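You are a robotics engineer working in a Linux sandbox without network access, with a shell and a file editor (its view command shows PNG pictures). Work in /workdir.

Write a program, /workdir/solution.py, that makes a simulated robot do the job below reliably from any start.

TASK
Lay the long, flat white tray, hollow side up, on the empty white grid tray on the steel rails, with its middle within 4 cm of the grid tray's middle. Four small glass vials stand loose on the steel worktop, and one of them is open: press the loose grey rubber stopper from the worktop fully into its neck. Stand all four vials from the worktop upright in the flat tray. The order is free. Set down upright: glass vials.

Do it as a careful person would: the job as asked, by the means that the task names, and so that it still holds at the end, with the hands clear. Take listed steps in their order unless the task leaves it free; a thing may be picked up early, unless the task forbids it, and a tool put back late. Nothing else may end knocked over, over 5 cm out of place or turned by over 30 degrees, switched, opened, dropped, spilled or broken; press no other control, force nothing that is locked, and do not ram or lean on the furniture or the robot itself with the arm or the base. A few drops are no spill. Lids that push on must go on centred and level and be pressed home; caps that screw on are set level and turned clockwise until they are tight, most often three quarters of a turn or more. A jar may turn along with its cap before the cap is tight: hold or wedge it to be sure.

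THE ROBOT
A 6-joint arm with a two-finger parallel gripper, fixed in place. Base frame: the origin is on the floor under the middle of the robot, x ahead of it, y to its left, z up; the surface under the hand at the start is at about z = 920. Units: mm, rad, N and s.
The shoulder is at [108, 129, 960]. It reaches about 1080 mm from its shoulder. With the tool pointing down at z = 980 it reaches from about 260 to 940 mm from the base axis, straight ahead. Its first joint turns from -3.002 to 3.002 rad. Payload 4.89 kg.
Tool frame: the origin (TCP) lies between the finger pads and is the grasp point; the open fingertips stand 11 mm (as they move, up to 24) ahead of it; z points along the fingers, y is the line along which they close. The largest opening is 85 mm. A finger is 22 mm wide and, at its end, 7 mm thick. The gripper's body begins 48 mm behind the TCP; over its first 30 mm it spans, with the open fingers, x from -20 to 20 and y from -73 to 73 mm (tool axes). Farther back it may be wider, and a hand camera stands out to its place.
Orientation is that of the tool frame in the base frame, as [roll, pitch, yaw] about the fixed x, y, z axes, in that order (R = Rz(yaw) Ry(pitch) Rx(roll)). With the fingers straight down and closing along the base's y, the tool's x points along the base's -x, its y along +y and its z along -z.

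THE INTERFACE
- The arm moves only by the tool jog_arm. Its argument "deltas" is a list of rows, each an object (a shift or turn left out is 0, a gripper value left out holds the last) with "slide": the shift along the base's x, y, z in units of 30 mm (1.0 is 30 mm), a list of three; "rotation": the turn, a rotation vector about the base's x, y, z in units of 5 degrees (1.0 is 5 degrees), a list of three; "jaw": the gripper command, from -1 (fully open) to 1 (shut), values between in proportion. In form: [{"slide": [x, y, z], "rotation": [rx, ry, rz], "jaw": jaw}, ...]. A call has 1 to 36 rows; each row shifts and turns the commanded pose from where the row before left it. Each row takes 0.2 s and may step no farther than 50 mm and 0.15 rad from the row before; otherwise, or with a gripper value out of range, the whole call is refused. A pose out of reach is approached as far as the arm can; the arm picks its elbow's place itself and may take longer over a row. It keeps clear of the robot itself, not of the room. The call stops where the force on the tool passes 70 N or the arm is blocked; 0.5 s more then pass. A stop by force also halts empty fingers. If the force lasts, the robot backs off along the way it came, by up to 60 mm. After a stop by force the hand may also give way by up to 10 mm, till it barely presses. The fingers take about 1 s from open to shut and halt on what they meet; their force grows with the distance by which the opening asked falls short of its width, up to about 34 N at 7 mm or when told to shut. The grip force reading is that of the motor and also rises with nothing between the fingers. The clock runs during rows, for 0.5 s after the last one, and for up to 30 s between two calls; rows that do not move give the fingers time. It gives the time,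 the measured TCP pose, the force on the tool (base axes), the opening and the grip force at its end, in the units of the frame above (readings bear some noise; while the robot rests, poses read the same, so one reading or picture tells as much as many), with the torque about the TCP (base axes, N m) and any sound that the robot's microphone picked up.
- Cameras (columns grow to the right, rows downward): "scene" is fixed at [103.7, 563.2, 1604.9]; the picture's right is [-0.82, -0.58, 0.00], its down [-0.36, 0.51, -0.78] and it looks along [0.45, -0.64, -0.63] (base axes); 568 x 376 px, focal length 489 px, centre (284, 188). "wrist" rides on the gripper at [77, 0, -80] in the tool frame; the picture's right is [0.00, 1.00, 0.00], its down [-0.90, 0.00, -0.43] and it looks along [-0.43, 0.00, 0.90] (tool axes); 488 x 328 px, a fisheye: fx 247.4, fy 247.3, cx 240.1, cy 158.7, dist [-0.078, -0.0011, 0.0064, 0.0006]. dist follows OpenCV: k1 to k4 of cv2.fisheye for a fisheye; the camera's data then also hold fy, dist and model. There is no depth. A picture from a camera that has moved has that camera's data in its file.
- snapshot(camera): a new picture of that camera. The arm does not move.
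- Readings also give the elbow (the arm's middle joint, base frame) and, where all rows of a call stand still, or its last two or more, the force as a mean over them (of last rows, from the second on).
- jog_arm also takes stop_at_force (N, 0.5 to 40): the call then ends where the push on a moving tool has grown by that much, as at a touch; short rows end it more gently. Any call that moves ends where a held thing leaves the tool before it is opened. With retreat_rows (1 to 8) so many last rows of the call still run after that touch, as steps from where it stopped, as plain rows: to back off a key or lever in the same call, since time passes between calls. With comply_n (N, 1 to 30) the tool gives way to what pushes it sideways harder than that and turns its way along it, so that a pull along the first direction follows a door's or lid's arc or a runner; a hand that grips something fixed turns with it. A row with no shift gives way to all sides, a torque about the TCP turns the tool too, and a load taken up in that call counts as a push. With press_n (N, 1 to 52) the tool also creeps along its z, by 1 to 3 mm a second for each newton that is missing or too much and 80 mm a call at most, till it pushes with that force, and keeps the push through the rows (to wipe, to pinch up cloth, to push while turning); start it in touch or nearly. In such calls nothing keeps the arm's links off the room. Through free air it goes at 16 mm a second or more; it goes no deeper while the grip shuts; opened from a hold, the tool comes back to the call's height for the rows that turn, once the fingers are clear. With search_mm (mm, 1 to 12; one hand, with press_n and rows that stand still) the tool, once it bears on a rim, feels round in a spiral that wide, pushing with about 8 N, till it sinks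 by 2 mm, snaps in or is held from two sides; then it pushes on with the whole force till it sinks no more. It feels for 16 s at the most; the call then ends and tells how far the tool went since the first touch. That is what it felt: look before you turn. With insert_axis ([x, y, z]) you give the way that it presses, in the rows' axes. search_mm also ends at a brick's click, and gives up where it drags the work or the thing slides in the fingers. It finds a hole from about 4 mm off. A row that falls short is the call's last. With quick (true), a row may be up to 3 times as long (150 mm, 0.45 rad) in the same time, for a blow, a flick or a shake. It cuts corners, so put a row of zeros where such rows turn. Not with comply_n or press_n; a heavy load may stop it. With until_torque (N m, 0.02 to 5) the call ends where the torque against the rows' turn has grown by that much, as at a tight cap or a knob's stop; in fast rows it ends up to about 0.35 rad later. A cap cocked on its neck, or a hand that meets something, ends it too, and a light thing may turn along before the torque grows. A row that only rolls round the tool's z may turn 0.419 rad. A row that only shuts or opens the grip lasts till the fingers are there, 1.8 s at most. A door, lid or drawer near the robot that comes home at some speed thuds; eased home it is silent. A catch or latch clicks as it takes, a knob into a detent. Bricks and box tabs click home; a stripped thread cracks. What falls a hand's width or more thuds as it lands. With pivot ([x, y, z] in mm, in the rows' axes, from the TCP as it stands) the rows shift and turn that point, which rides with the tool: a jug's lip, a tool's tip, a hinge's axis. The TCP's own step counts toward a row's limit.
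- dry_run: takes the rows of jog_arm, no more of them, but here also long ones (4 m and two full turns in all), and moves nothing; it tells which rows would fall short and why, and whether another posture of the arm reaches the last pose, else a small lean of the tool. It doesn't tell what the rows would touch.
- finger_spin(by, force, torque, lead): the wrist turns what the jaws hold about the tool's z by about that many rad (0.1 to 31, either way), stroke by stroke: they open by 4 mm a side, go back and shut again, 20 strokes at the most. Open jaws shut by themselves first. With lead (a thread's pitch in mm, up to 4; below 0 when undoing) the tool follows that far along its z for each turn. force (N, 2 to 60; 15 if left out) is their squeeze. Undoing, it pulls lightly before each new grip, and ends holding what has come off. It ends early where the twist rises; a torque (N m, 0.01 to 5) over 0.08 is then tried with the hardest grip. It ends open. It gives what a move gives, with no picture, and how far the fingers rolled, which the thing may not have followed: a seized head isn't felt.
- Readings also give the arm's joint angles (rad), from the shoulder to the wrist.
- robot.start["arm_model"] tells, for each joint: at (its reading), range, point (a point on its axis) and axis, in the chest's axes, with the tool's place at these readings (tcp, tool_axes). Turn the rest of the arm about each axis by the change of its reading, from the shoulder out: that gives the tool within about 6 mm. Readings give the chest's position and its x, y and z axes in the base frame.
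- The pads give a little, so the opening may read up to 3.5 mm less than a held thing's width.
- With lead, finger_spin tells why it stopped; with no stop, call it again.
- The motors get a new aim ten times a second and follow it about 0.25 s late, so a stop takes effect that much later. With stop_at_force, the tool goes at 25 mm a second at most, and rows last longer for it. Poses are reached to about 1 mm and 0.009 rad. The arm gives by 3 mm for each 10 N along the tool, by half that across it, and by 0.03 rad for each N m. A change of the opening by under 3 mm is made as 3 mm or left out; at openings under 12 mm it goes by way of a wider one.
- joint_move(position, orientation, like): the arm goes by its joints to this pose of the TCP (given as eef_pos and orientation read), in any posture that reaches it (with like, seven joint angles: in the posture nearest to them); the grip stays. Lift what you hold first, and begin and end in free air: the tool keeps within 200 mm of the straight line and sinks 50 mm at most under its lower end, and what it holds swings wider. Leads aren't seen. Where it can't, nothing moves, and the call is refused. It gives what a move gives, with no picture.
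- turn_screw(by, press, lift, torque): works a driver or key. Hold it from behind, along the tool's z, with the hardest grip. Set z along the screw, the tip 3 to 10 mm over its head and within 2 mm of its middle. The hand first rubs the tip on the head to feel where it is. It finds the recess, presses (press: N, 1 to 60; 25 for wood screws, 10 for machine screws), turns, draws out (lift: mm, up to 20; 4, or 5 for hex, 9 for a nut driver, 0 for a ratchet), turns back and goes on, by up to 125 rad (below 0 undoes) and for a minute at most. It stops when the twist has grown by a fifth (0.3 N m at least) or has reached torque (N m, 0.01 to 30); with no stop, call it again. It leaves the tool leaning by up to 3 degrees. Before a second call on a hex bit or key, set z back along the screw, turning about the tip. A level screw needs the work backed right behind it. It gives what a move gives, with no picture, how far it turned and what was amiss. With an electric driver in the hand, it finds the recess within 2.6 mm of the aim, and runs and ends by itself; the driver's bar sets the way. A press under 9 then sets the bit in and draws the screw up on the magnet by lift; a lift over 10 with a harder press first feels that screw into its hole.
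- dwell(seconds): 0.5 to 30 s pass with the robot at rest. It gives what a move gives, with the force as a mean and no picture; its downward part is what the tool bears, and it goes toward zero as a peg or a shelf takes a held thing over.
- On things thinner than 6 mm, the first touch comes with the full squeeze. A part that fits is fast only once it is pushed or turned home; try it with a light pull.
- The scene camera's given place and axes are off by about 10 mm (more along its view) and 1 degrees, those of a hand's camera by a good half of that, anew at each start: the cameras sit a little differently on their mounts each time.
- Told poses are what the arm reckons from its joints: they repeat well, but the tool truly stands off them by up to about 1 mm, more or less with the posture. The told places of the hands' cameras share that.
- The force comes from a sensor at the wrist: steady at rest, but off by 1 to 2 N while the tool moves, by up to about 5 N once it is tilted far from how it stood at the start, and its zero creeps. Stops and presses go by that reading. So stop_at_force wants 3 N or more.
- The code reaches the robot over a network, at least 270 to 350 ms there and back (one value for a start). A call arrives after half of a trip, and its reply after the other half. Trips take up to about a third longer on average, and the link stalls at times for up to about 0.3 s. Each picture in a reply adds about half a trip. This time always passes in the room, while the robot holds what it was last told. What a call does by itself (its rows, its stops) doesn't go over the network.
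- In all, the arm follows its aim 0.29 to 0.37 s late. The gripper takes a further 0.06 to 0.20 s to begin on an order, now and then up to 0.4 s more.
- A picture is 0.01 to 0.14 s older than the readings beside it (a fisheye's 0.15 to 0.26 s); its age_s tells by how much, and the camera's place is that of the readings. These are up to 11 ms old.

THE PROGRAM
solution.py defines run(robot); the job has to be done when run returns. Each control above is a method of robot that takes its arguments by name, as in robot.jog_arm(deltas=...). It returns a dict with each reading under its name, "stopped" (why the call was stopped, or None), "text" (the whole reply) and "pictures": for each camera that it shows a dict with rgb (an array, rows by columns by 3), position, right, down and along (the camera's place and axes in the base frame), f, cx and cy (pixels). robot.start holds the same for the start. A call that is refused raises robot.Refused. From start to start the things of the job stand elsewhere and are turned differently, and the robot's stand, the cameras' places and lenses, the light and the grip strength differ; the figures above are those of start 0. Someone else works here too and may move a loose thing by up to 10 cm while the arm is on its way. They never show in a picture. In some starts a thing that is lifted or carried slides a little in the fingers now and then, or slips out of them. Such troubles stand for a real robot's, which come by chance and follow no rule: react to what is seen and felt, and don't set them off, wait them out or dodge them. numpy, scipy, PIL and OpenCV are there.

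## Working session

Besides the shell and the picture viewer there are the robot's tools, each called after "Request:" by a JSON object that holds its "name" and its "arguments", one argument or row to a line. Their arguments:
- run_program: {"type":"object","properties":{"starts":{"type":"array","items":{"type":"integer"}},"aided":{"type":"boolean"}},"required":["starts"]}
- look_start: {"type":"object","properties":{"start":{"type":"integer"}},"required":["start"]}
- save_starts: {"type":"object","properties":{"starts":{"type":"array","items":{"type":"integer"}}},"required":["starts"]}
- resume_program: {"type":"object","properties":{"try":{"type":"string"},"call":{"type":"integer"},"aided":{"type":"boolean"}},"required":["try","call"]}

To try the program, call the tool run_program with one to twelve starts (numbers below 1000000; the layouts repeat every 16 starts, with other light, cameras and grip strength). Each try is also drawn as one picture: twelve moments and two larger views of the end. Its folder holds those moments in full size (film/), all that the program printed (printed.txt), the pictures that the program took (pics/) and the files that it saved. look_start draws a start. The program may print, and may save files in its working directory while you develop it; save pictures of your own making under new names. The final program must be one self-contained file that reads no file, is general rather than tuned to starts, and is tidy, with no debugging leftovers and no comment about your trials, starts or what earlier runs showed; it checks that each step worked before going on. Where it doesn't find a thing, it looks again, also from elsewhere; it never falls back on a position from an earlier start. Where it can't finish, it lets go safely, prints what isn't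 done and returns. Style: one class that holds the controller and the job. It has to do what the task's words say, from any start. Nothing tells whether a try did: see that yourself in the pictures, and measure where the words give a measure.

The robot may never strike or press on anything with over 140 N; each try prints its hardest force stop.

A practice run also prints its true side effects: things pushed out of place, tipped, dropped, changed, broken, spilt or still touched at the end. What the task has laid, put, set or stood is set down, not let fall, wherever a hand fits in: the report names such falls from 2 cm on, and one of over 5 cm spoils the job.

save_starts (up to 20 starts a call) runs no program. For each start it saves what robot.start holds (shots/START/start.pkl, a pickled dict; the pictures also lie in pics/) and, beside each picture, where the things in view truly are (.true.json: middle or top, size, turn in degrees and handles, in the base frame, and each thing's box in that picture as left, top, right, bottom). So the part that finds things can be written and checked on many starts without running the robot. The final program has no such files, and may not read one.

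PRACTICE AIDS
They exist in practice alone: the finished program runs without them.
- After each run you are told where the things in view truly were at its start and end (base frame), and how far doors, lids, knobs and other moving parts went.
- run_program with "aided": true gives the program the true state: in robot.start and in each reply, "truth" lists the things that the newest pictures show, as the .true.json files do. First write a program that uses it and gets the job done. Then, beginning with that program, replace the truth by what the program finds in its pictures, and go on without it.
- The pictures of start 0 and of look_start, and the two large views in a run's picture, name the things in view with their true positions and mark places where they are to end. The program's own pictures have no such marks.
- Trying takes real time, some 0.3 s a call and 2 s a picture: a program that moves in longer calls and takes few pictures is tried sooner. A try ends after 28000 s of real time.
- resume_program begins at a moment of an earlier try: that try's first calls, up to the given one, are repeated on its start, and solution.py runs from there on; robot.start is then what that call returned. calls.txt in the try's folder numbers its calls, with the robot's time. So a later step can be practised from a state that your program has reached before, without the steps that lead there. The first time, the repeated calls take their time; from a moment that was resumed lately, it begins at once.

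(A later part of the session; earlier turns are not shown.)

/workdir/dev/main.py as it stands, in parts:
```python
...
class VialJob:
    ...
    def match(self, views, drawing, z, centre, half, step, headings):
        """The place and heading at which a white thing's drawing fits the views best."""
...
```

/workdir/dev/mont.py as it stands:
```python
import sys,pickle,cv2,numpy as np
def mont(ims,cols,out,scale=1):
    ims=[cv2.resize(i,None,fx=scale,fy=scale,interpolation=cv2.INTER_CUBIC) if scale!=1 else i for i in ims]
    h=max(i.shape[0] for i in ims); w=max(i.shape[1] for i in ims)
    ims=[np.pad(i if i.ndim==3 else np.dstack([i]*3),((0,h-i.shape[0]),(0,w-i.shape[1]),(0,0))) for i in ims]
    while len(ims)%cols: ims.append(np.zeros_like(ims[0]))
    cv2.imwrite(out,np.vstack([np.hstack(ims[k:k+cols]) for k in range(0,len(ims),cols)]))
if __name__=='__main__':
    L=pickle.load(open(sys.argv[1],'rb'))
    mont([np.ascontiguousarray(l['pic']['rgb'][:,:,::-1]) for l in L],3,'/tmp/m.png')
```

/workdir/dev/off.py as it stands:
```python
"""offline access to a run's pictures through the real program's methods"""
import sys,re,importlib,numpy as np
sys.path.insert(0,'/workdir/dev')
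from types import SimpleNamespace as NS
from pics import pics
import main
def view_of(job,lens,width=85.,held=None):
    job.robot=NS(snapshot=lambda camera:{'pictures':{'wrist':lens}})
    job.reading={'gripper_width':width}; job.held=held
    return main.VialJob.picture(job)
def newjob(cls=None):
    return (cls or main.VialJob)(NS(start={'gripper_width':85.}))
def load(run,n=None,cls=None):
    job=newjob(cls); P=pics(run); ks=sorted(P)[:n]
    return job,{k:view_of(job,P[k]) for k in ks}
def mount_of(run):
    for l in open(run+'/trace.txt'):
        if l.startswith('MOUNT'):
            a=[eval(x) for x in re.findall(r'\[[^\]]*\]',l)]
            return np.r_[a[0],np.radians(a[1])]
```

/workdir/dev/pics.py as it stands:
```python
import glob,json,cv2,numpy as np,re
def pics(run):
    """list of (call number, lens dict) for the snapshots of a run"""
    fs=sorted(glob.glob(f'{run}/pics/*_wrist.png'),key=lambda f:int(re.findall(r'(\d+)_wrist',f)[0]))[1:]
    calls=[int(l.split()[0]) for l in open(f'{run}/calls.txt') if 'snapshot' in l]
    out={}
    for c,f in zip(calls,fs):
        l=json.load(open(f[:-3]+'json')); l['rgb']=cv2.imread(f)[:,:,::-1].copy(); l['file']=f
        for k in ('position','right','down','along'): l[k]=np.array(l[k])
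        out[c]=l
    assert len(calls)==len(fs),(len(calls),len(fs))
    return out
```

```bash
cd /workdir && for s in 27 31; do echo == $s; grep -nE "^(SURVEY|MOUNT|PRINT|find_|pick_tray|grip|set_down|lay)" runs/013_start$s/trace.txt | cut -c1-330 | head -22; done
```

```text
== 27
40:MOUNT [-2.6, 3.12, 1.06] [-0.86, -0.46, -0.0] table 920.0
41:find_grid -> {xy=[816.0, -174.0] heading=0.00 score=0.25}
42:find_tray -> {xy=[505.0, -125.0] heading=-0.40 score=0.19 floor=920.00}
43:SURVEY vials [{xy=[529.0, 293.05] floor=920.00 score=0.89 stoppered=True} {xy=[549.0, -317.05] floor=920.00 score=0.82 stoppered=True} {xy=[428.85, -327.25] floor=920.00 score=0.79 stoppered=True} {xy=[597.95, 26.0] floor=920.00 score=0.76 stoppered=False}] stoppers [{xy=[418.65, 151.0] floor=920.00 score=0.87}] tray {xy=[505
65:grip -> None
104:find_tray -> {xy=[505.0, -125.0] heading=-0.40 score=0.34 floor=920.00}
113:grip -> None
114:pick_tray -> 1
122:set_down -> None
129:find_grid -> {xy=[816.0, -174.0] heading=0.00 score=0.26}
130:find_tray -> {xy=[788.0, -100.0] heading=0.01 score=0.33 floor=947.70}
131:PRINT Trouble: the flat tray isn't in the middle of the grid tray.
158:find_grid -> {xy=[816.0, -174.0] heading=0.00 score=0.17}
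159:find_tray -> None
160:SURVEY vials [{xy=[528.85, 293.1] floor=919.70 score=0.88 stoppered=True} {xy=[598.35, 26.0] floor=919.70 score=0.88 stoppered=True} {xy=[548.85, -317.35] floor=919.70 score=0.83 stoppered=True} {xy=[429.0, -327.2] floor=919.70 score=0.83 stoppered=True}] stoppers [] tray None grid {xy=[816.0, -174.0] heading=0.00 score=0.17
161:PRINT Trouble: the flat tray wasn't found.
187:find_grid -> {xy=[816.0, -174.0] heading=0.00 score=0.15}
188:find_tray -> None
189:SURVEY vials [{xy=[529.0, 293.05] floor=919.70 score=0.89 stoppered=True} {xy=[549.0, -317.1] floor=919.70 score=0.86 stoppered=True} {xy=[598.2, 26.0] floor=919.70 score=0.85 stoppered=True} {xy=[428.8, -327.4] floor=919.70 score=0.78 stoppered=True} {xy=[618.1, -128.75] floor=919.70 score=0.48 stoppered=False} {xy=[620.15,
190:PRINT Trouble: the flat tray wasn't found.
216:find_grid -> {xy=[816.0, -174.0] heading=0.00 score=0.16}
217:find_tray -> None
== 31
40:MOUNT [-0.12, -1.21, 4.98] [0.01, 0.36, 0.75] table 920.0
41:find_grid -> {xy=[866.0, -126.0] heading=0.00 score=0.25}
42:find_tray -> {xy=[630.0, 63.0] heading=1.41 score=0.26 floor=920.00}
43:SURVEY vials [{xy=[600.0, -203.7] floor=920.00 score=0.87 stoppered=True} {xy=[580.3, 406.2] floor=920.00 score=0.86 stoppered=True} {xy=[479.85, -213.65] floor=920.00 score=0.85 stoppered=True} {xy=[469.85, 251.0] floor=920.00 score=0.77 stoppered=False}] stoppers [{xy=[469.6, 200.15] floor=920.00 score=0.84}] tray {xy=[630.
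66:grip -> None
108:find_tray -> {xy=[630.0, 62.0] heading=1.41 score=0.34 floor=920.00}
122:grip -> None
123:pick_tray -> 1
132:set_down -> None
139:find_grid -> {xy=[866.0, -126.0] heading=0.00 score=0.26}
140:find_tray -> {xy=[883.0, -54.0] heading=0.00 score=0.32 floor=947.30}
141:PRINT Trouble: the flat tray isn't in the middle of the grid tray.
168:find_grid -> {xy=[866.0, -126.0] heading=0.00 score=0.15}
169:find_tray -> None
170:SURVEY vials [{xy=[580.4, 406.15] floor=919.30 score=0.90 stoppered=True} {xy=[600.0, -203.5] floor=919.30 score=0.85 stoppered=True} {xy=[469.7, 251.35] floor=919.30 score=0.83 stoppered=True} {xy=[479.85, -213.55] floor=919.30 score=0.79 stoppered=True}] stoppers [] tray None grid {xy=[866.0, -126.0] heading=0.00 score=0.1
171:PRINT Trouble: the flat tray wasn't found.
197:find_grid -> {xy=[866.0, -126.0] heading=0.00 score=0.13}
198:find_tray -> None
199:SURVEY vials [{xy=[469.7, 251.5] floor=919.30 score=0.88 stoppered=True} {xy=[580.0, 406.3] floor=919.30 score=0.87 stoppered=True} {xy=[480.15, -213.7] floor=919.30 score=0.85 stoppered=True} {xy=[600.15, -203.8] floor=919.30 score=0.80 stoppered=True}] stoppers [] tray None grid {xy=[866.0, -126.0] heading=0.00 score=0.13}
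200:PRINT Trouble: the flat tray wasn't found.
226:find_grid -> {xy=[866.0, -126.0] heading=0.00 score=0.15}
227:find_tray -> None
```

View /workdir/runs/013_start27/film.png

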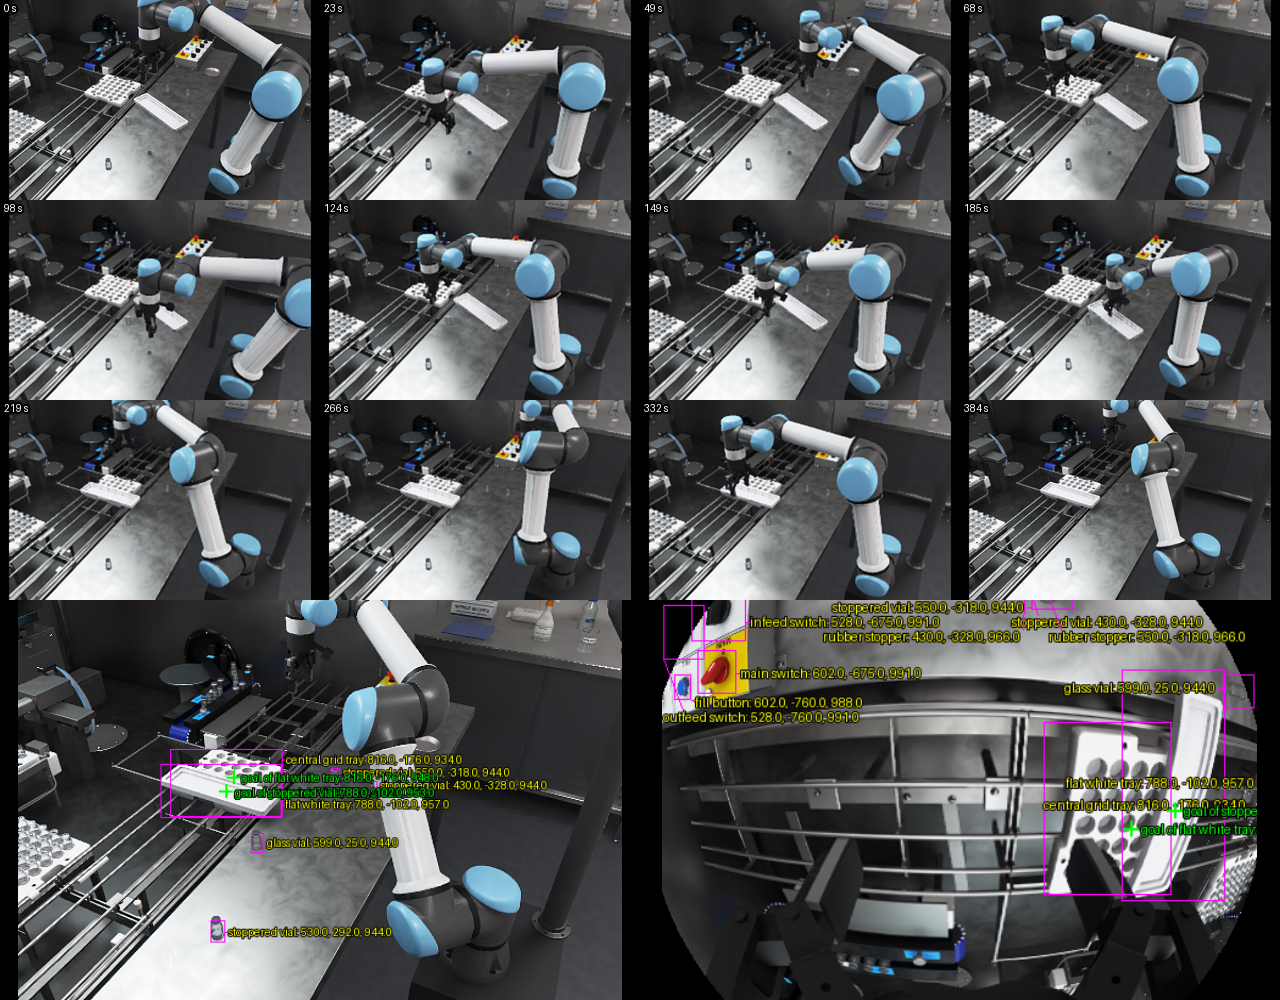

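```bash
cd /workdir && sed -n 100,123p runs/013_start27/trace.txt | cut -c1-220; echo; sed -n 104,133p runs/013_start31/trace.txt | cut -c1-220; echo; grep -n "find_tray\|slipped" runs/013_start14/trace.txt
```

```text
  #79 t165 [505.6, -124.9, 1100.5] att[67.0, 0.0, -0.0] F[0.1, -0.4, -0.4] M[0.06, 0.05, 0.0] w85.2 g0.1   
  #80 picture
  #81 t170 [505.8, -125.0, 1099.5] att[-23.0, 0.0, -0.0] F[0.3, 0.1, 0.1] M[-0.01, 0.06, 0.01] w85.2 g0.1   
  #82 picture
find_tray -> {xy=[505.0, -125.0] heading=-0.40 score=0.34 floor=920.00}
  #83 t173 [505.8, -125.0, 1099.5] att[-23.0, 0.0, 0.0] F[0.3, 0.1, 0.3] M[-0.01, 0.06, 0.01] w44.0 g0.1   
  #84 t175 [518.8, -91.6, 1029.6] att[-23.0, 0.0, 0.0] F[-0.6, -0.7, 0.7] M[0.11, -0.08, 0.0] w44.0 g0.1   
  #85 t177 [519.2, -92.4, 979.1] att[-23.0, 0.0, 0.0] F[-0.2, 0.7, 0.0] M[-0.09, -0.01, 0.01] w44.0 g0.1   
  #86 t179 [519.1, -92.3, 979.2] att[-23.0, 0.0, 0.0] F[-0.3, 0.4, 0.3] M[-0.04, -0.03, 0.01] w44.0 g0.1   
  #87 t182 [519.2, -92.2, 947.0] att[-23.0, 0.0, 0.0] F[0.5, 0.0, 0.4] M[0.0, 0.06, 0.01] w44.0 g0.0 {'stop_at_force': 4.0} stopped in row 12: the force on the tool changed by as much as was asked; the commanded po 
  #88 t184 [519.0, -92.1, 947.0] att[-23.0, 0.0, 0.0] F[0.2, 0.1, 0.2] M[-0.01, 0.02, 0.0] w44.0 g0.3 {'stop_at_force': 4.0} stopped in row 3: the force on the tool changed by as much as was asked; the commanded pos 
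  #89 t185 [519.0, -92.1, 949.8] att[-23.0, 0.0, 0.0] F[0.1, 0.3, 0.0] M[-0.04, 0.02, 0.01] w44.0 g0.1   
  #90 t189 [518.8, -92.2, 950.3] att[-23.0, 0.0, -0.0] F[0.5, 0.5, 0.0] M[-0.16, -0.17, -0.03] w21.5 g37.1   
grip -> None
pick_tray -> 1
  #91 t192 [519.0, -91.8, 1009.9] att[-23.0, 0.0, -0.0] F[0.0, 0.0, -2.9] M[-0.13, -0.03, 0.0] w21.5 g36.7   
  #92 t196 [815.4, -138.9, 1009.7] att[-0.0, -0.0, 0.0] F[-0.1, 0.3, -2.8] M[-0.15, -0.08, 0.0] w21.5 g37.1   
  #93 t198 [816.4, -137.8, 996.6] att[-0.0, 0.0, -0.0] F[0.3, -0.1, -3.0] M[-0.08, -0.02, 0.01] w21.5 g37.1   
  #94 t201 [816.0, -137.4, 980.8] att[0.0, 0.0, 0.0] F[0.5, -0.4, -3.0] M[-0.07, -0.03, 0.01] w21.5 g37.3 {'stop_at_force': 4.0} stopped in row 9: the force on the tool changed by as much as was asked; the commanded pos 
  #95 t202 [816.1, -137.4, 980.0] att[0.0, 0.0, 0.0] F[0.2, -0.2, -3.2] M[-0.08, -0.05, 0.01] w21.5 g37.3 {'stop_at_force': 4.0} stopped in row 3: the force on the tool changed by as much as was asked; the commanded pos 
  #96 t204 [816.1, -137.5, 980.0] att[0.0, 0.0, -0.0] F[0.3, -0.3, -0.4] M[0.05, 0.06, 0.0] w40.0 g0.0   
  #97 t206 [816.1, -137.4, 1039.8] att[0.0, -0.0, 0.0] F[0.0, 0.0, -0.3] M[0.0, 0.0, 0.0] w40.0 g0.0   
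set_down -> None
  #98 t208 [816.1, -137.4, 1039.8] att[0.0, -0.0, 0.0] F[0.1, 0.1, 0.0] M[-0.01, 0.03, 0.01] w85.2 g0.1   

  #83 t172 [630.5, 63.1, 1099.3] att[-9.0, 1.0, 0.0] F[0.1, 0.2, -0.5] M[-0.04, 0.03, 0.0] w84.8 g0.1   
  #84 picture
  #85 t176 [630.6, 63.3, 1099.5] att[81.0, -0.0, -0.0] F[0.6, -0.6, -0.3] M[0.08, 0.09, -0.01] w84.8 g0.1   
  #86 picture
find_tray -> {xy=[630.0, 62.0] heading=1.41 score=0.34 floor=920.00}
  #87 t180 [630.6, 63.4, 1099.5] att[81.0, -0.0, -0.0] F[0.5, -0.4, -0.4] M[0.05, 0.07, 0.0] w44.4 g0.0   
  #88 t182 [593.6, 66.9, 1029.0] att[81.0, -0.0, -0.0] F[1.0, -0.6, 0.1] M[0.09, 0.14, 0.01] w44.4 g0.1   
  #89 t184 [594.8, 68.1, 978.7] att[81.0, 0.0, -0.0] F[-0.3, -0.4, 0.2] M[0.05, -0.04, 0.02] w44.4 g0.2   
  #90 t186 [594.8, 68.0, 978.8] att[81.0, -0.0, 0.0] F[-0.3, 0.0, 0.4] M[-0.01, -0.06, 0.01] w44.4 g0.0   
  #91 t187 [595.0, 66.9, 978.9] att[81.0, -0.0, 0.0] F[-0.3, -0.7, 0.1] M[0.1, -0.04, 0.01] w44.4 g0.1   
  #92 t188 [594.0, 68.2, 979.0] att[81.0, 0.0, 0.0] F[0.6, -0.2, -0.8] M[0.02, 0.08, 0.0] w44.4 g0.0   
  #93 t190 [594.0, 68.1, 978.9] att[81.0, -0.0, 0.0] F[0.7, -0.5, 0.0] M[0.07, 0.1, 0.0] w44.4 g0.2   
  #94 t191 [594.6, 67.1, 978.9] att[81.0, 0.0, 0.0] F[0.0, 0.2, -0.2] M[-0.03, 0.0, 0.01] w44.4 g0.1   
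  #95 t192 [594.6, 67.1, 979.0] att[81.0, -0.0, 0.0] F[0.0, -0.1, 0.0] M[0.01, -0.01, 0.0] w44.4 g0.1   
  #96 t196 [594.5, 67.2, 946.2] att[81.0, -0.0, 0.0] F[-0.4, -0.5, 0.9] M[0.07, 0.02, 0.02] w44.8 g0.4 {'stop_at_force': 4.0} stopped in row 13: the force on the tool changed by as much as was asked; the commanded po 
  #97 t197 [594.5, 67.6, 946.4] att[81.0, 0.0, -0.0] F[-0.3, -0.5, 0.5] M[0.07, -0.01, 0.02] w44.4 g0.1 {'stop_at_force': 4.0} stopped in row 4: the force on the tool changed by as much as was asked; the commanded pos 
  #98 t199 [594.6, 67.4, 949.6] att[81.0, -0.0, 0.0] F[0.0, -0.2, -0.4] M[0.03, 0.01, 0.0] w44.4 g0.1   
  #99 t202 [594.1, 67.6, 950.0] att[81.0, -0.0, 0.0] F[0.5, -0.3, -0.4] M[0.02, 0.09, -0.01] w21.6 g24.6   
grip -> None
pick_tray -> 1
  #100 t205 [594.4, 67.8, 1009.0] att[81.0, 0.0, -0.0] F[0.0, -0.4, -4.1] M[-0.02, -0.1, -0.01] w21.6 g24.2   
  #101 t210 [865.9, -90.8, 1008.8] att[0.0, 0.0, -0.0] F[-0.7, -1.1, -3.0] M[0.03, -0.03, 0.0] w21.6 g24.0   
  #102 t212 [866.1, -90.1, 995.9] att[0.0, 0.0, -0.0] F[0.2, -0.4, -2.4] M[-0.07, 0.08, 0.02] w21.6 g24.1   
  #103 t214 [866.4, -90.2, 979.3] att[-0.0, -0.0, 0.0] F[-0.5, -0.7, -3.4] M[-0.02, -0.02, 0.01] w21.6 g24.0 {'stop_at_force': 4.0} stopped in row 10: the force on the tool changed by as much as was asked; the commanded 
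  #104 t216 [865.7, -90.4, 978.1] att[-0.0, -0.0, 0.0] F[0.6, -0.2, -2.2] M[-0.01, 0.05, 0.02] w21.6 g24.6 {'stop_at_force': 4.0} stopped in row 5: the force on the tool changed by as much as was asked; the commanded pos
  #105 t218 [866.4, -90.3, 978.5] att[0.0, -0.0, 0.0] F[0.3, -0.4, -1.6] M[0.05, -0.08, 0.01] w21.6 g24.4 {'stop_at_force': 4.0} stopped in row 4: the force on the tool changed by as much as was asked; the commanded pos 
  #106 t220 [865.6, -90.4, 977.7] att[0.0, -0.0, 0.0] F[-0.6, -0.2, -0.3] M[0.03, -0.1, 0.0] w40.0 g0.1   
  #107 t222 [865.7, -90.4, 1037.8] att[0.0, 0.0, -0.0] F[0.1, -0.4, -0.4] M[0.06, 0.01, -0.01] w40.0 g0.1   
set_down -> None
  #108 t224 [865.7, -90.4, 1037.7] att[0.0, 0.0, -0.0] F[0.3, -0.5, -0.4] M[0.07, 0.04, -0.01] w85.2 g0.0   

42:find_tray -> {xy=[491.0, -117.0] heading=-0.10 score=0.18 floor=920.00}
103:find_tray -> {xy=[490.0, -117.0] heading=-0.10 score=0.35 floor=920.00}
114:PRINT Trouble: the flat tray slipped out of the fingers.
144:find_tray -> {xy=[490.0, -112.0] heading=-0.15 score=0.18 floor=919.80}
150:find_tray -> {xy=[491.0, -112.0] heading=-0.15 score=0.35 floor=919.80}
180:find_tray -> {xy=[867.0, -127.0] heading=0.00 score=0.34 floor=947.80}
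187:find_tray -> {xy=[867.0, -127.0] heading=0.00 score=0.36 floor=947.80}
216:find_tray -> {xy=[867.0, -127.0] heading=0.00 score=0.34 floor=947.80}
245:find_tray -> {xy=[866.0, -127.0] heading=0.00 score=0.33 floor=947.80}
274:find_tray -> {xy=[867.0, -127.0] heading=0.00 score=0.32 floor=947.80}
303:find_tray -> {xy=[866.0, -127.0] heading=0.00 score=0.31 floor=947.80}
```

```bash
cd /workdir && sed -n 103,120p runs/013_start14/trace.txt | cut -c1-200; ls runs/013_start31/film runs/013_start14/film; python - <<'E'
import sys; sys.path.insert(0,'dev')
from mont import mont
import glob,cv2
ims=[]
for s in (27,31,14):
    fs=sorted(glob.glob(f'runs/013_start{s}/film/*'))
    print(fs)
E
```

```text
find_tray -> {xy=[490.0, -117.0] heading=-0.10 score=0.35 floor=920.00}
  #82 t181 [490.7, -117.4, 1099.6] att[-6.0, 0.0, -0.0] F[0.4, -0.1, 0.6] M[0.03, 0.05, 0.01] w44.4 g0.0   
  #83 t183 [493.1, -81.1, 1030.0] att[-6.0, -0.0, 0.0] F[0.3, -0.2, 0.7] M[0.04, 0.03, 0.02] w44.4 g0.1   
  #84 t185 [493.8, -81.3, 978.8] att[-6.0, -0.0, 0.0] F[0.5, -0.1, 0.9] M[0.03, 0.07, 0.01] w44.4 g0.1   
  #85 t189 [494.2, -81.5, 946.8] att[-6.0, 0.0, -0.0] F[0.3, 0.4, 1.5] M[0.01, 0.04, 0.04] w44.4 g0.1 {'stop_at_force': 4.0} stopped in row 13: the force on the tool changed by as much as was asked; t
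  #86 t190 [494.2, -81.5, 946.8] att[-6.0, 0.0, -0.0] F[0.2, 0.1, 1.1] M[0.02, 0.01, 0.02] w44.4 g0.2 {'stop_at_force': 4.0} stopped in row 3: the force on the tool changed by as much as was asked; th
  #87 t192 [493.5, -81.1, 950.2] att[-6.0, -0.0, 0.0] F[0.3, -0.4, 0.5] M[0.05, 0.03, 0.0] w44.4 g0.1   
  #88 t196 [493.6, -81.1, 950.2] att[-6.0, -0.0, 0.0] F[0.4, -0.3, 2.1] M[0.09, 0.32, 0.03] w21.6 g30.0   
grip -> None
pick_tray -> 1
  #89 t198 [493.5, -80.9, 1008.7] att[-6.0, 0.0, -0.0] F[0.1, -0.2, 0.0] M[0.03, 0.02, -0.01] w14.0 g0.1  stopped in row 8: the held thing left the tool; the commanded pose is now the measured one 
PRINT Trouble: the flat tray slipped out of the fingers.
  #90 t200 [493.7, -80.9, 1060.0] att[-6.0, 0.0, -0.0] F[-0.1, -0.1, 0.0] M[0.02, -0.04, -0.02] w14.0 g0.1   
recover -> None
  #91 t203 [493.4, -80.5, 1154.5] att[-6.0, 0.0, -0.0] F[0.2, -0.2, 0.3] M[0.04, 0.03, 0.0] w14.0 g0.0   
  #92 t206 [493.4, -80.5, 1154.5] att[-6.0, 0.0, -0.0] F[0.2, -0.1, 0.3] M[0.03, 0.03, -0.01] w85.2 g0.0   
  #93 t209 [485.7, -410.5, 1154.5] att[-0.0, 0.0, 0.0] F[0.2, 0.4, 0.3] M[-0.05, 0.06, 0.02] w85.2 g0.0   
  #94 picture
runs/013_start14/film:
00_0s.png
01_31s.png
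02_49s.png
03_75s.png
04_116s.png
05_149s.png
06_177s.png
07_225s.png
08_285s.png
09_355s.png
10_418s.png
11_495s.png

runs/013_start31/film:
00_0s.png
01_23s.png
02_49s.png
03_68s.png
04_103s.png
05_126s.png
06_156s.png
07_187s.png
08_235s.png
09_283s.png
10_350s.png
11_402s.png
['runs/013_start27/film/00_0s.png', 'runs/013_start27/film/01_23s.png', 'runs/013_start27/film/02_49s.png', 'runs/013_start27/film/03_68s.png', 'runs/013_start27/film/04_98s.png', 'runs/013_start27/film/05_124s.png', 'runs/013_start27/film/06_149s.png', 'runs/013_start27/film/07_185s.png', 'runs/013_start27/film/08_219s.png', 'runs/013_start27/film/09_266s.png', 'runs/013_start27/film/10_332s.png', 'runs/013_start27/film/11_384s.png']
['runs/013_start31/film/00_0s.png', 'runs/013_start31/film/01_23s.png', 'runs/013_start31/film/02_49s.png', 'runs/013_start31/film/03_68s.png', 'runs/013_start31/film/04_103s.png', 'runs/013_start31/film/05_126s.png', 'runs/013_start31/film/06_156s.png', 'runs/013_start31/film/07_187s.png', 'runs/013_start31/film/08_235s.png', 'runs/013_start31/film/09_283s.png', 'runs/013_start31/film/10_350s.png', 'runs/013_start31/film/11_402s.png']
['runs/013_start14/film/00_0s.png', 'runs/013_start14/film/01_31s.png', 'runs/013_start14/film/02_49s.png', 'runs/013_start14/film/03_75s.png', 'runs/013_start14/film/04_116s.png', 'runs/013_start14/film/05_149s.png', 'runs/013_start14/film/06_177s.png', 'runs/013_start14/film/07_225s.png', 'runs/013_start14/film/08_285s.png', 'runs/013_start14/film/09_355s.png', 'runs/013_start14/film/10_418s.png', 'runs/013_start14/film/11_495s.png']
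```

View /workdir/runs/013_start31/film.png

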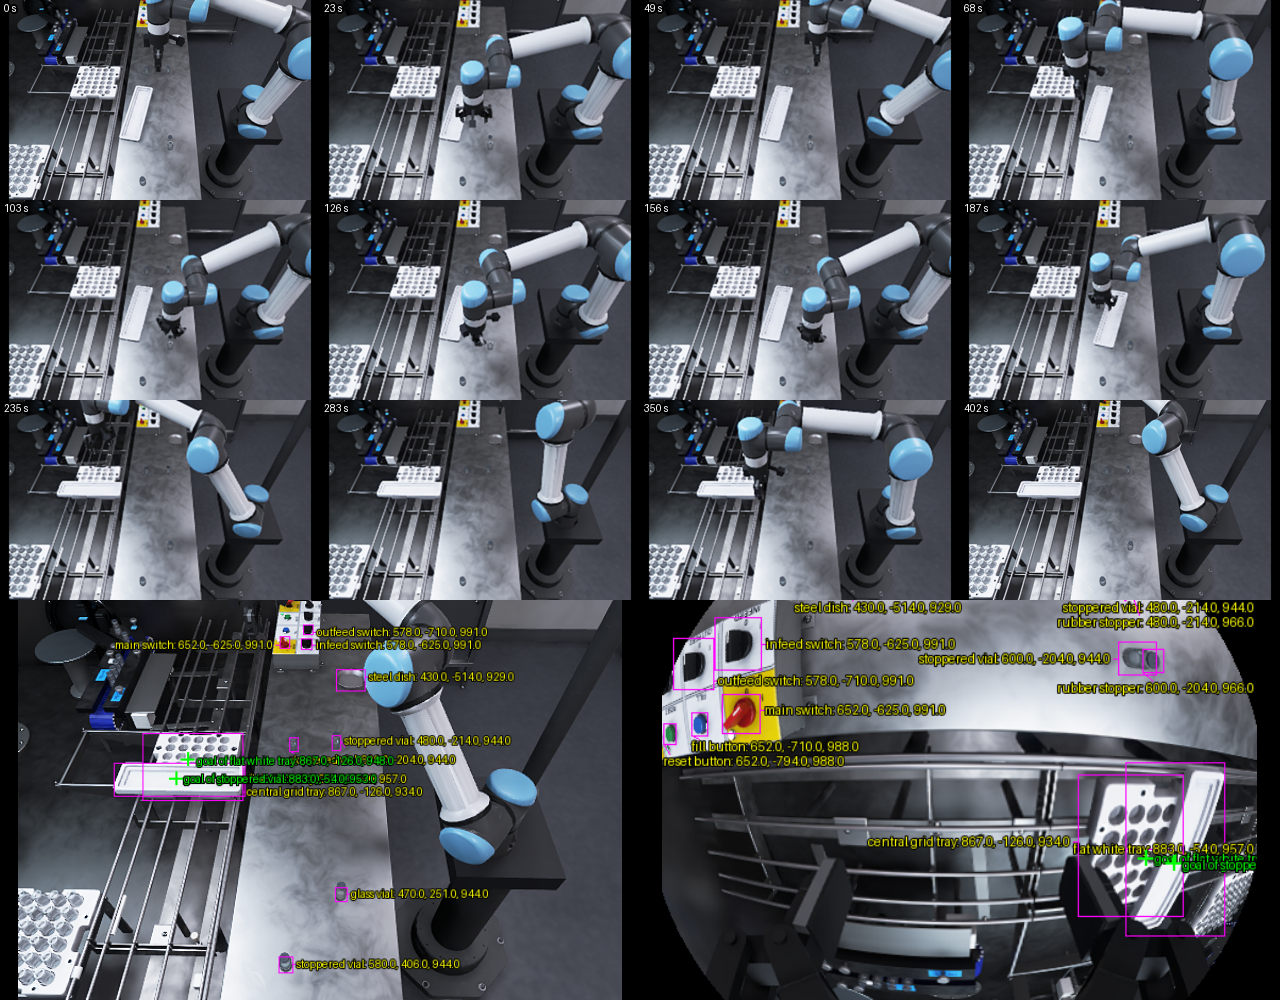

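```bash
cd /workdir && grep -nE "^(MOUNT|PRINT|next_vial|    locate)" runs/013_start28/trace.txt | cut -c1-150 | head -50; echo; for s in 10 13 14 27 31 39; do echo $s $(grep "w2 " runs/013_start$s/trace.txt | sed 's/.*d\[/[/' | tr '\n' ' '); done
```

```text
40:MOUNT [3.27, 0.34, 10.09] [0.06, 0.07, -0.15] table 920.0
46:    locate n1 w14 d[-0.5, 0.6] s0.71
48:next_vial -> {xy=[640.45, -84.35] floor=920.00 score=0.67 stoppered=False yaw=-0.35}
51:    locate n1 w14 d[0.0, 0.0] s0.74
62:    locate n1 w2 d[-1.1, -0.7] s0.60
75:    locate n1 w14 d[0.0, 0.2] s0.72
77:next_vial -> {xy=[640.45, -84.2] floor=920.00 score=0.67 stoppered=False yaw=-0.35}
80:    locate n2 w8 d[0.5, -0.2] s0.76
96:    locate n1 w14 d[0.0, -0.7] s0.74
155:    locate n1 w14 d[0.1, 0.0] s0.75
157:next_vial -> {xy=[580.0, 113.2] floor=920.00 score=0.87 stoppered=True yaw=0.35}
161:    locate n1 w2 d[0.1, 0.3] s0.72
184:    locate n1 w14 d[0.3, 0.2] s0.57
187:    locate n2 w14 d[0.5, 0.4] s0.77
189:next_vial -> {xy=[600.15, -496.5] floor=920.00 score=0.56 stoppered=True yaw=-1.40}
194:    locate n1 w2 d[-0.8, -1.5] s0.16
195:PRINT Trouble: the vial isn't where it was seen.
236:    locate n1 w14 d[0.7, 0.4] s0.57
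239:    locate n2 w14 d[0.7, 0.5] s0.77
241:next_vial -> {xy=[599.85, -496.55] floor=919.80 score=0.66 stoppered=True yaw=-1.40}
248:    locate n1 w2 d[0.4, -1.8] s0.11
249:PRINT Trouble: the vial isn't where it was seen.
290:    locate n1 w14 d[-0.1, 0.1] s0.59
293:    locate n2 w14 d[0.0, 0.3] s0.78
295:next_vial -> {xy=[599.95, -496.6] floor=919.80 score=0.57 stoppered=True yaw=-1.40}
299:    locate n1 w2 d[-0.7, -1.1] s0.09
300:PRINT Trouble: the vial isn't where it was seen.
341:    locate n1 w14 d[0.1, 0.1] s0.61
343:next_vial -> {xy=[599.75, -496.75] floor=919.80 score=0.57 stoppered=True yaw=-1.40}
347:    locate n1 w2 d[-0.1, -1.3] s0.11
348:PRINT Trouble: the vial isn't where it was seen.
389:    locate n1 w14 d[0.3, 0.0] s0.59
392:    locate n2 w14 d[0.5, 0.5] s0.77
394:next_vial -> {xy=[599.9, -496.5] floor=919.80 score=0.67 stoppered=True yaw=-1.40}
400:    locate n1 w2 d[0.1, -1.0] s0.11
401:PRINT Trouble: the vial isn't where it was seen.
442:    locate n1 w14 d[0.3, 0.0] s0.57
445:    locate n2 w14 d[0.3, 0.1] s0.76
447:next_vial -> {xy=[600.0, -496.65] floor=919.80 score=0.62 stoppered=True yaw=-1.40}
451:    locate n1 w2 d[-0.8, -1.0] s0.11
452:PRINT Trouble: the vial isn't where it was seen.
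455:PRINT Not done: not all vials stand in the flat tray.

10 [-0.1, -0.2] s0.58 [1.7, -0.9] s0.64 [0.7, -1.2] s0.64 [0.0, 0.1] s0.71 [0.5, 0.2] s0.72
13 [-1.1, -0.4] s0.69 [0.3, 0.2] s0.73 [0.0, 0.4] s0.73 [-0.1, -0.2] s0.73 [0.1, 0.0] s0.73
14 [-0.7, -1.0] s0.63 [0.1, -0.2] s0.72 [-0.2, 0.1] s0.48 [0.1, 0.3] s0.72 [0.3, -0.4] s0.68
27 [-0.8, -0.8] s0.60
31 [-1.1, 0.3] s0.66
39 [-1.4, -0.7] s0.69 [0.0, 0.2] s0.73 [1.1, -2.6] s0.25 [0.0, -0.8] s0.52 [0.1, 0.3] s0.73 [0.6, -2.3] s0.25 [1.3, -2.6] s0.26 [1.8, -4.2] s0.43
```

```bash
cd /workdir && sed -n 40,125p runs/013_start37/trace.txt | cut -c1-170
```

```text
MOUNT [4.52, -2.28, -3.59] [-0.09, 0.63, 0.83] table 920.0
find_grid -> {xy=[916.0, -176.0] heading=0.00 score=0.24}
find_tray -> {xy=[524.0, 2.0] heading=-0.32 score=0.18 floor=920.00}
SURVEY vials [{xy=[630.3, 308.65] floor=920.00 score=0.87 stoppered=True} {xy=[530.45, -311.2] floor=920.00 score=0.84 stoppered=True} {xy=[650.55, -300.85] floor=920.00 
  #40 t100 [722.3, 433.2, 1060.0] att[60.0, 0.0, 0.0] F[-0.1, -0.3, 0.6] M[0.06, -0.03, 0.02] w85.1 g0.1   
  #41 picture
    locate n1 w14 d[0.6, 0.1] s0.74
inspect -> {xy=[722.2, 432.8] floor=920.00 score=0.75 stoppered=False yaw=1.05}
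next_vial -> {xy=[722.2, 432.8] floor=920.00 score=0.75 stoppered=False yaw=1.05}
  #42 t104 [521.2, 150.3, 1061.1] att[30.0, -0.0, -0.0] F[0.7, -0.4, 0.1] M[0.08, 0.1, 0.0] w85.1 g0.1   
  #43 picture
    locate n1 w14 d[-0.5, -0.2] s0.75
inspect -> {xy=[519.85, 149.75] floor=920.00 score=0.90 yaw=0.52}
  #44 t106 [521.2, 150.1, 1061.1] att[30.0, -0.0, -0.0] F[-0.3, -0.8, 0.7] M[0.14, -0.03, 0.01] w33.6 g0.1   
  #45 t109 [519.3, 149.2, 965.2] att[30.0, -0.0, -0.0] F[-0.1, -0.1, 0.7] M[0.03, -0.05, 0.0] w33.6 g0.0   
  #46 t110 [519.5, 149.5, 966.4] att[30.0, 0.0, 0.0] F[0.1, 0.0, 0.9] M[0.01, 0.0, 0.02] w33.6 g0.1   
  #47 t112 [519.5, 150.2, 965.3] att[30.0, -0.0, -0.0] F[0.0, 0.3, 0.9] M[-0.02, -0.02, 0.01] w33.6 g0.1   
  #48 t113 [520.1, 149.5, 966.1] att[30.0, -0.0, -0.0] F[-0.3, 0.1, 0.6] M[0.0, -0.06, 0.0] w33.6 g0.1   
  #49 picture
    locate n1 w2 d[-1.6, -0.6] s0.61
  #50 t117 [520.5, 149.6, 943.0] att[30.0, 0.0, 0.0] F[0.5, 0.4, 1.2] M[0.0, 0.03, 0.01] w33.6 g0.0 {'stop_at_force': 4.0} stopped in row 12: the force on the tool change
  #51 t118 [520.4, 149.5, 943.0] att[30.0, 0.0, 0.0] F[0.3, 0.3, 1.6] M[-0.01, 0.0, 0.0] w33.6 g0.1 {'stop_at_force': 4.0} stopped in row 3: the force on the tool changed
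  #52 t120 [519.4, 149.6, 946.7] att[30.0, 0.0, -0.0] F[-0.6, 0.7, 0.3] M[-0.08, -0.08, 0.01] w33.6 g0.2   
  #53 t123 [519.4, 149.6, 946.7] att[30.0, 0.0, -0.0] F[0.0, 0.2, 0.3] M[-0.01, 0.01, 0.01] w17.9 g18.3   
grip -> None
pick_stopper -> None
  #54 t126 [519.4, 149.6, 1049.5] att[30.0, 0.0, -0.0] F[0.2, 0.4, 0.8] M[-0.02, 0.02, 0.0] w17.9 g19.1   
  #55 t130 [722.3, 432.9, 1059.8] att[60.0, 0.0, 0.0] F[0.3, -0.5, 0.6] M[0.08, 0.04, 0.02] w17.9 g18.8   
  #56 picture
    locate n1 w14 d[-0.3, -0.4] s0.73
inspect -> {xy=[721.9, 432.35] floor=920.00 score=0.75 stoppered=False yaw=1.05}
next_vial -> {xy=[721.9, 432.35] floor=920.00 score=0.75 stoppered=False yaw=1.05}
  #57 t133 [768.0, 456.0, 1059.8] att[28.0, -0.0, 0.0] F[-0.8, -0.2, 0.4] M[0.03, -0.13, 0.01] w17.9 g18.1   
  #58 picture
    locate n2 w8 d[0.5, 0.7] s0.79
  #59 t136 [722.5, 433.1, 1019.8] att[60.0, -0.0, 0.0] F[-0.1, 0.5, 0.9] M[-0.06, -0.02, 0.01] w17.9 g18.9   
  #60 picture
stopper_offset -> [3.6, -3.9]
  #61 t139 [719.0, 437.3, 999.9] att[60.0, -0.0, 0.0] F[-0.2, -0.1, 0.4] M[0.03, -0.05, 0.02] w19.2 g22.2   
  #62 t141 [718.9, 437.2, 994.3] att[60.0, 0.0, -0.0] F[0.1, -0.7, 2.1] M[0.11, -0.01, 0.0] w19.2 g22.2 {'stop_at_force': 4.0} stopped in row 7: the force on the tool cha
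  #63 t143 [718.8, 437.3, 994.2] att[60.0, 0.0, -0.0] F[0.2, -0.8, 1.5] M[0.14, 0.02, -0.02] w19.2 g22.4 {'stop_at_force': 4.0} stopped in row 4: the force on the tool ch
  #64 t145 [718.7, 437.4, 1048.4] att[60.0, -0.0, 0.0] F[-0.4, 0.7, -0.1] M[-0.07, -0.07, 0.0] w19.2 g22.2   
  #65 t148 [765.9, 456.2, 1059.3] att[29.0, -0.0, -0.0] F[0.6, -0.4, 0.5] M[0.07, 0.08, 0.01] w19.2 g23.0   
  #66 picture
    locate n1 w8 d[0.5, 0.1] s0.74
  #67 t151 [723.9, 433.2, 1019.9] att[60.0, 0.0, 0.0] F[0.2, 0.5, 1.4] M[-0.04, 0.02, 0.01] w19.2 g22.3   
  #68 picture
stopper_offset -> [3.6, -4.05]
  #69 t154 [720.7, 437.7, 999.9] att[60.0, -0.0, -0.0] F[0.1, -0.3, 0.6] M[0.08, -0.01, 0.02] w19.2 g22.4   
  #70 t156 [720.4, 436.9, 993.9] att[60.0, -0.0, -0.0] F[0.5, -0.1, 1.9] M[0.03, 0.08, 0.0] w19.2 g22.8 {'stop_at_force': 4.0} stopped in row 8: the force on the tool cha
  #71 t158 [720.5, 437.2, 993.9] att[60.0, 0.0, 0.0] F[-0.4, 0.1, 3.0] M[0.0, -0.08, 0.0] w19.2 g22.5 {'stop_at_force': 4.0} stopped in row 4: the force on the tool chang
  #72 t160 [720.3, 437.2, 1048.9] att[60.0, 0.0, 0.0] F[0.0, -0.6, 0.3] M[0.09, 0.01, -0.01] w19.2 g22.7   
  #73 t163 [767.0, 456.2, 1060.2] att[29.0, -0.0, -0.0] F[-0.2, 0.3, 0.3] M[-0.03, -0.05, 0.02] w19.2 g22.5   
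  #74 picture
    locate n1 w8 d[-0.1, -0.1] s0.74
  #75 t166 [723.1, 433.3, 1019.0] att[60.0, -0.0, 0.0] F[0.0, 0.2, 0.7] M[0.01, 0.0, 0.01] w19.2 g22.3   
  #76 picture
stopper_offset -> [3.15, -4.2]
  #77 t169 [718.3, 437.5, 1000.2] att[60.0, -0.0, 0.0] F[0.1, 0.4, 0.2] M[-0.05, 0.01, 0.01] w19.2 g22.2   
  #78 t170 [718.3, 437.6, 1000.2] att[60.0, 0.0, -0.0] F[-0.1, -0.6, 1.3] M[0.09, -0.01, 0.02] w19.2 g22.7   
  #79 t172 [718.3, 437.6, 1000.3] att[60.0, 0.0, -0.0] F[-0.1, -0.7, 1.5] M[0.11, -0.01, 0.02] w19.2 g22.2   
  #80 t173 [718.1, 436.8, 999.6] att[60.0, -0.0, 0.0] F[0.3, 0.4, 0.7] M[-0.04, 0.02, 0.01] w19.2 g22.1   
  #81 t175 [717.9, 436.6, 993.8] att[60.0, -0.0, 0.0] F[0.4, -0.5, 1.8] M[0.08, 0.05, 0.02] w19.2 g22.3 {'stop_at_force': 4.0} stopped in row 7: the force on the tool cha
  #82 t177 [718.0, 436.7, 993.8] att[60.0, 0.0, -0.0] F[0.2, -0.7, 2.4] M[0.12, 0.03, 0.01] w19.2 g22.1 {'stop_at_force': 4.0} stopped in row 4: the force on the tool cha
  #83 t179 [717.9, 437.0, 1049.0] att[60.0, 0.0, -0.0] F[0.0, 0.0, 0.1] M[0.02, 0.0, -0.01] w19.2 g22.2   
  #84 t182 [766.3, 456.5, 1059.4] att[29.0, -0.0, -0.0] F[-0.7, -0.5, 0.3] M[0.08, -0.11, 0.01] w19.2 g22.3   
  #85 picture
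    locate n1 w8 d[0.0, 0.0] s0.73
  #86 t185 [723.3, 432.8, 1019.9] att[60.0, 0.0, 0.0] F[0.4, 0.4, 1.0] M[-0.03, 0.07, 0.0] w19.2 g22.1   
  #87 picture
stopper_offset -> [3.3, -4.35]
  #88 t188 [719.3, 439.3, 1000.1] att[60.0, -0.0, -0.0] F[-0.3, -0.3, 1.2] M[0.06, -0.06, 0.02] w19.2 g22.5   
  #89 t189 [719.4, 439.2, 1000.2] att[60.0, -0.0, -0.0] F[-0.3, -0.3, 1.0] M[0.06, -0.05, 0.02] w19.2 g22.3   
  #90 t190 [719.4, 438.6, 999.6] att[60.0, 0.0, 0.0] F[-0.6, 0.0, 1.1] M[0.03, -0.08, 0.02] w19.2 g22.2   
  #91 t193 [719.3, 438.7, 994.0] att[60.0, 0.0, 0.0] F[-0.3, -0.6, 2.2] M[0.11, -0.05, 0.01] w19.2 g22.5 {'stop_at_force': 4.0} stopped in row 7: the force on the tool ch
  #92 t195 [718.9, 438.6, 994.0] att[60.0, -0.0, -0.0] F[-0.9, -0.4, 2.1] M[0.07, -0.13, 0.01] w19.2 g22.3 {'stop_at_force': 4.0} stopped in row 5: the force on the tool 
  #93 t197 [720.0, 438.7, 1048.2] att[60.0, 0.0, 0.0] F[-0.5, -0.2, 0.8] M[0.07, -0.06, -0.01] w19.2 g22.6   
  #94 t200 [766.7, 456.1, 1060.5] att[29.0, -0.0, -0.0] F[0.4, -0.4, 0.6] M[0.06, 0.04, 0.01] w19.2 g21.7   
  #95 picture
    locate n1 w8 d[-0.1, 0.1] s0.74
  #96 t203 [722.5, 433.8, 1020.1] att[60.0, 0.0, 0.0] F[0.2, -0.2, 0.1] M[0.06, 0.03, 0.0] w19.2 g22.0   
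  #97 picture
stopper_offset -> [4.05, -4.5]
  #98 t205 [718.5, 436.0, 999.0] att[60.0, 0.0, 0.0] F[0.0, -0.3, 0.9] M[0.05, 0.0, 0.0] w19.2 g22.4   
  #99 t207 [718.4, 436.0, 1000.0] att[60.0, 0.0, 0.0] F[-0.1, 0.1, 1.1] M[0.01, -0.02, 0.01] w19.2 g22.7   
  #100 t209 [718.5, 435.8, 993.9] att[60.0, 0.0, -0.0] F[0.6, -0.7, 1.3] M[0.12, 0.07, 0.01] w19.2 g21.9 {'stop_at_force': 4.0} stopped in row 8: the force on the tool ch
```

```bash
cd /workdir && for s in 10 13 14 27 28 31 37 39; do echo $s $(grep "stopper_offset" runs/013_start$s/trace.txt | head -8| sed 's/.*> //' | tr '\n' ' ') $(grep -m1 "next_vial" runs/013_start$s/trace.txt | sed 's/.*yaw/yaw/'); done; cat > /tmp/a.py <<'E'
import sys; sys.path.insert(0,'/workdir/dev')
from off import *
from main import *
from mont import mont
ims=[]
for s in (10,13,14,27,28,31,37,39):
    run=f'runs/013_start{s}'; P=pics(run); L=open(run+'/trace.txt').read().split('\n')
    i=[n for n,l in enumerate(L) if l.startswith('stopper_offset')][0]
    k=int(re.match(r'  #(\d+)',L[i-1])[1]); 
    im=P[k]['rgb'][130:270,170:310,::-1]
    im=cv2.resize(im,None,fx=2.2,fy=2.2,interpolation=cv2.INTER_CUBIC); cv2.putText(im,str(s),(2,12),0,0.5,(0,0,255)); ims.append(im)
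mont(ims,4,'/tmp/m.png')
E
rm -f /tmp/m.png; python /tmp/a.py
```

```text
10 [-0.3, 0.3] yaw=0.87}
13 [-0.3, -0.45] yaw=0.87}
14 [0.6, -0.3] yaw=0.17}
27 [-0.6, 0.75] yaw=0.00}
28 [0.6, 1.05] yaw=-0.35}
31 [0.45, 1.05] yaw=1.05}
37 [3.6, -3.9] [3.6, -4.05] [3.15, -4.2] [3.3, -4.35] [4.05, -4.5] [3.45, -4.05] [4.05, -4.05] [3.6, -5.1] yaw=1.05}
39 [1.5, 0.0] yaw=-0.35}
```

View /tmp/m.png

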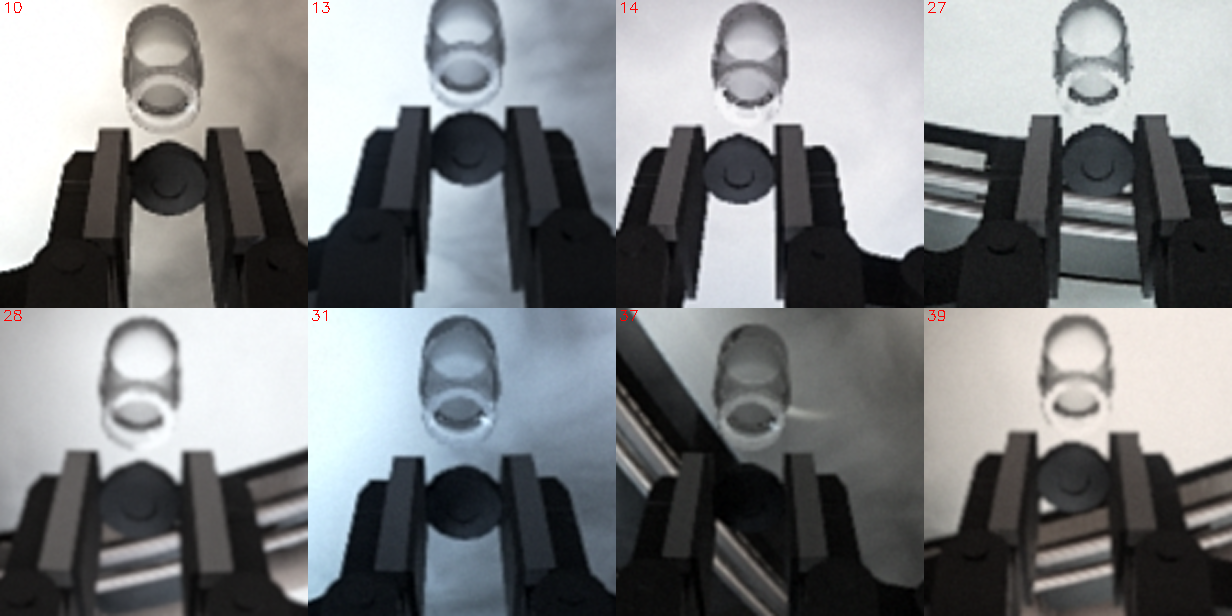

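```bash
cd /workdir && cat > /tmp/a.py <<'E'
import sys; sys.path.insert(0,'/workdir/dev')
from off import *
from main import *
from mont import mont
ims=[]
for s in (28,39,14,10):
    run=f'runs/013_start{s}'; P=pics(run); L=open(run+'/trace.txt').read().split('\n')
    for i in [n for n,l in enumerate(L) if ' w2 ' in l][1:5]:
        k=int(re.match(r'  #(\d+)',L[i-1])[1]); 
        im=P[k]['rgb'][90:260,150:330,::-1]
        im=cv2.resize(im,None,fx=1.6,fy=1.6,interpolation=cv2.INTER_CUBIC); cv2.putText(im,str(s)+L[i][-6:],(2,12),0,0.5,(0,0,255)); ims.append(im)
mont(ims,4,'/tmp/m.png')
E
rm -f /tmp/m.png; python /tmp/a.py
```

```text
(no output)
```

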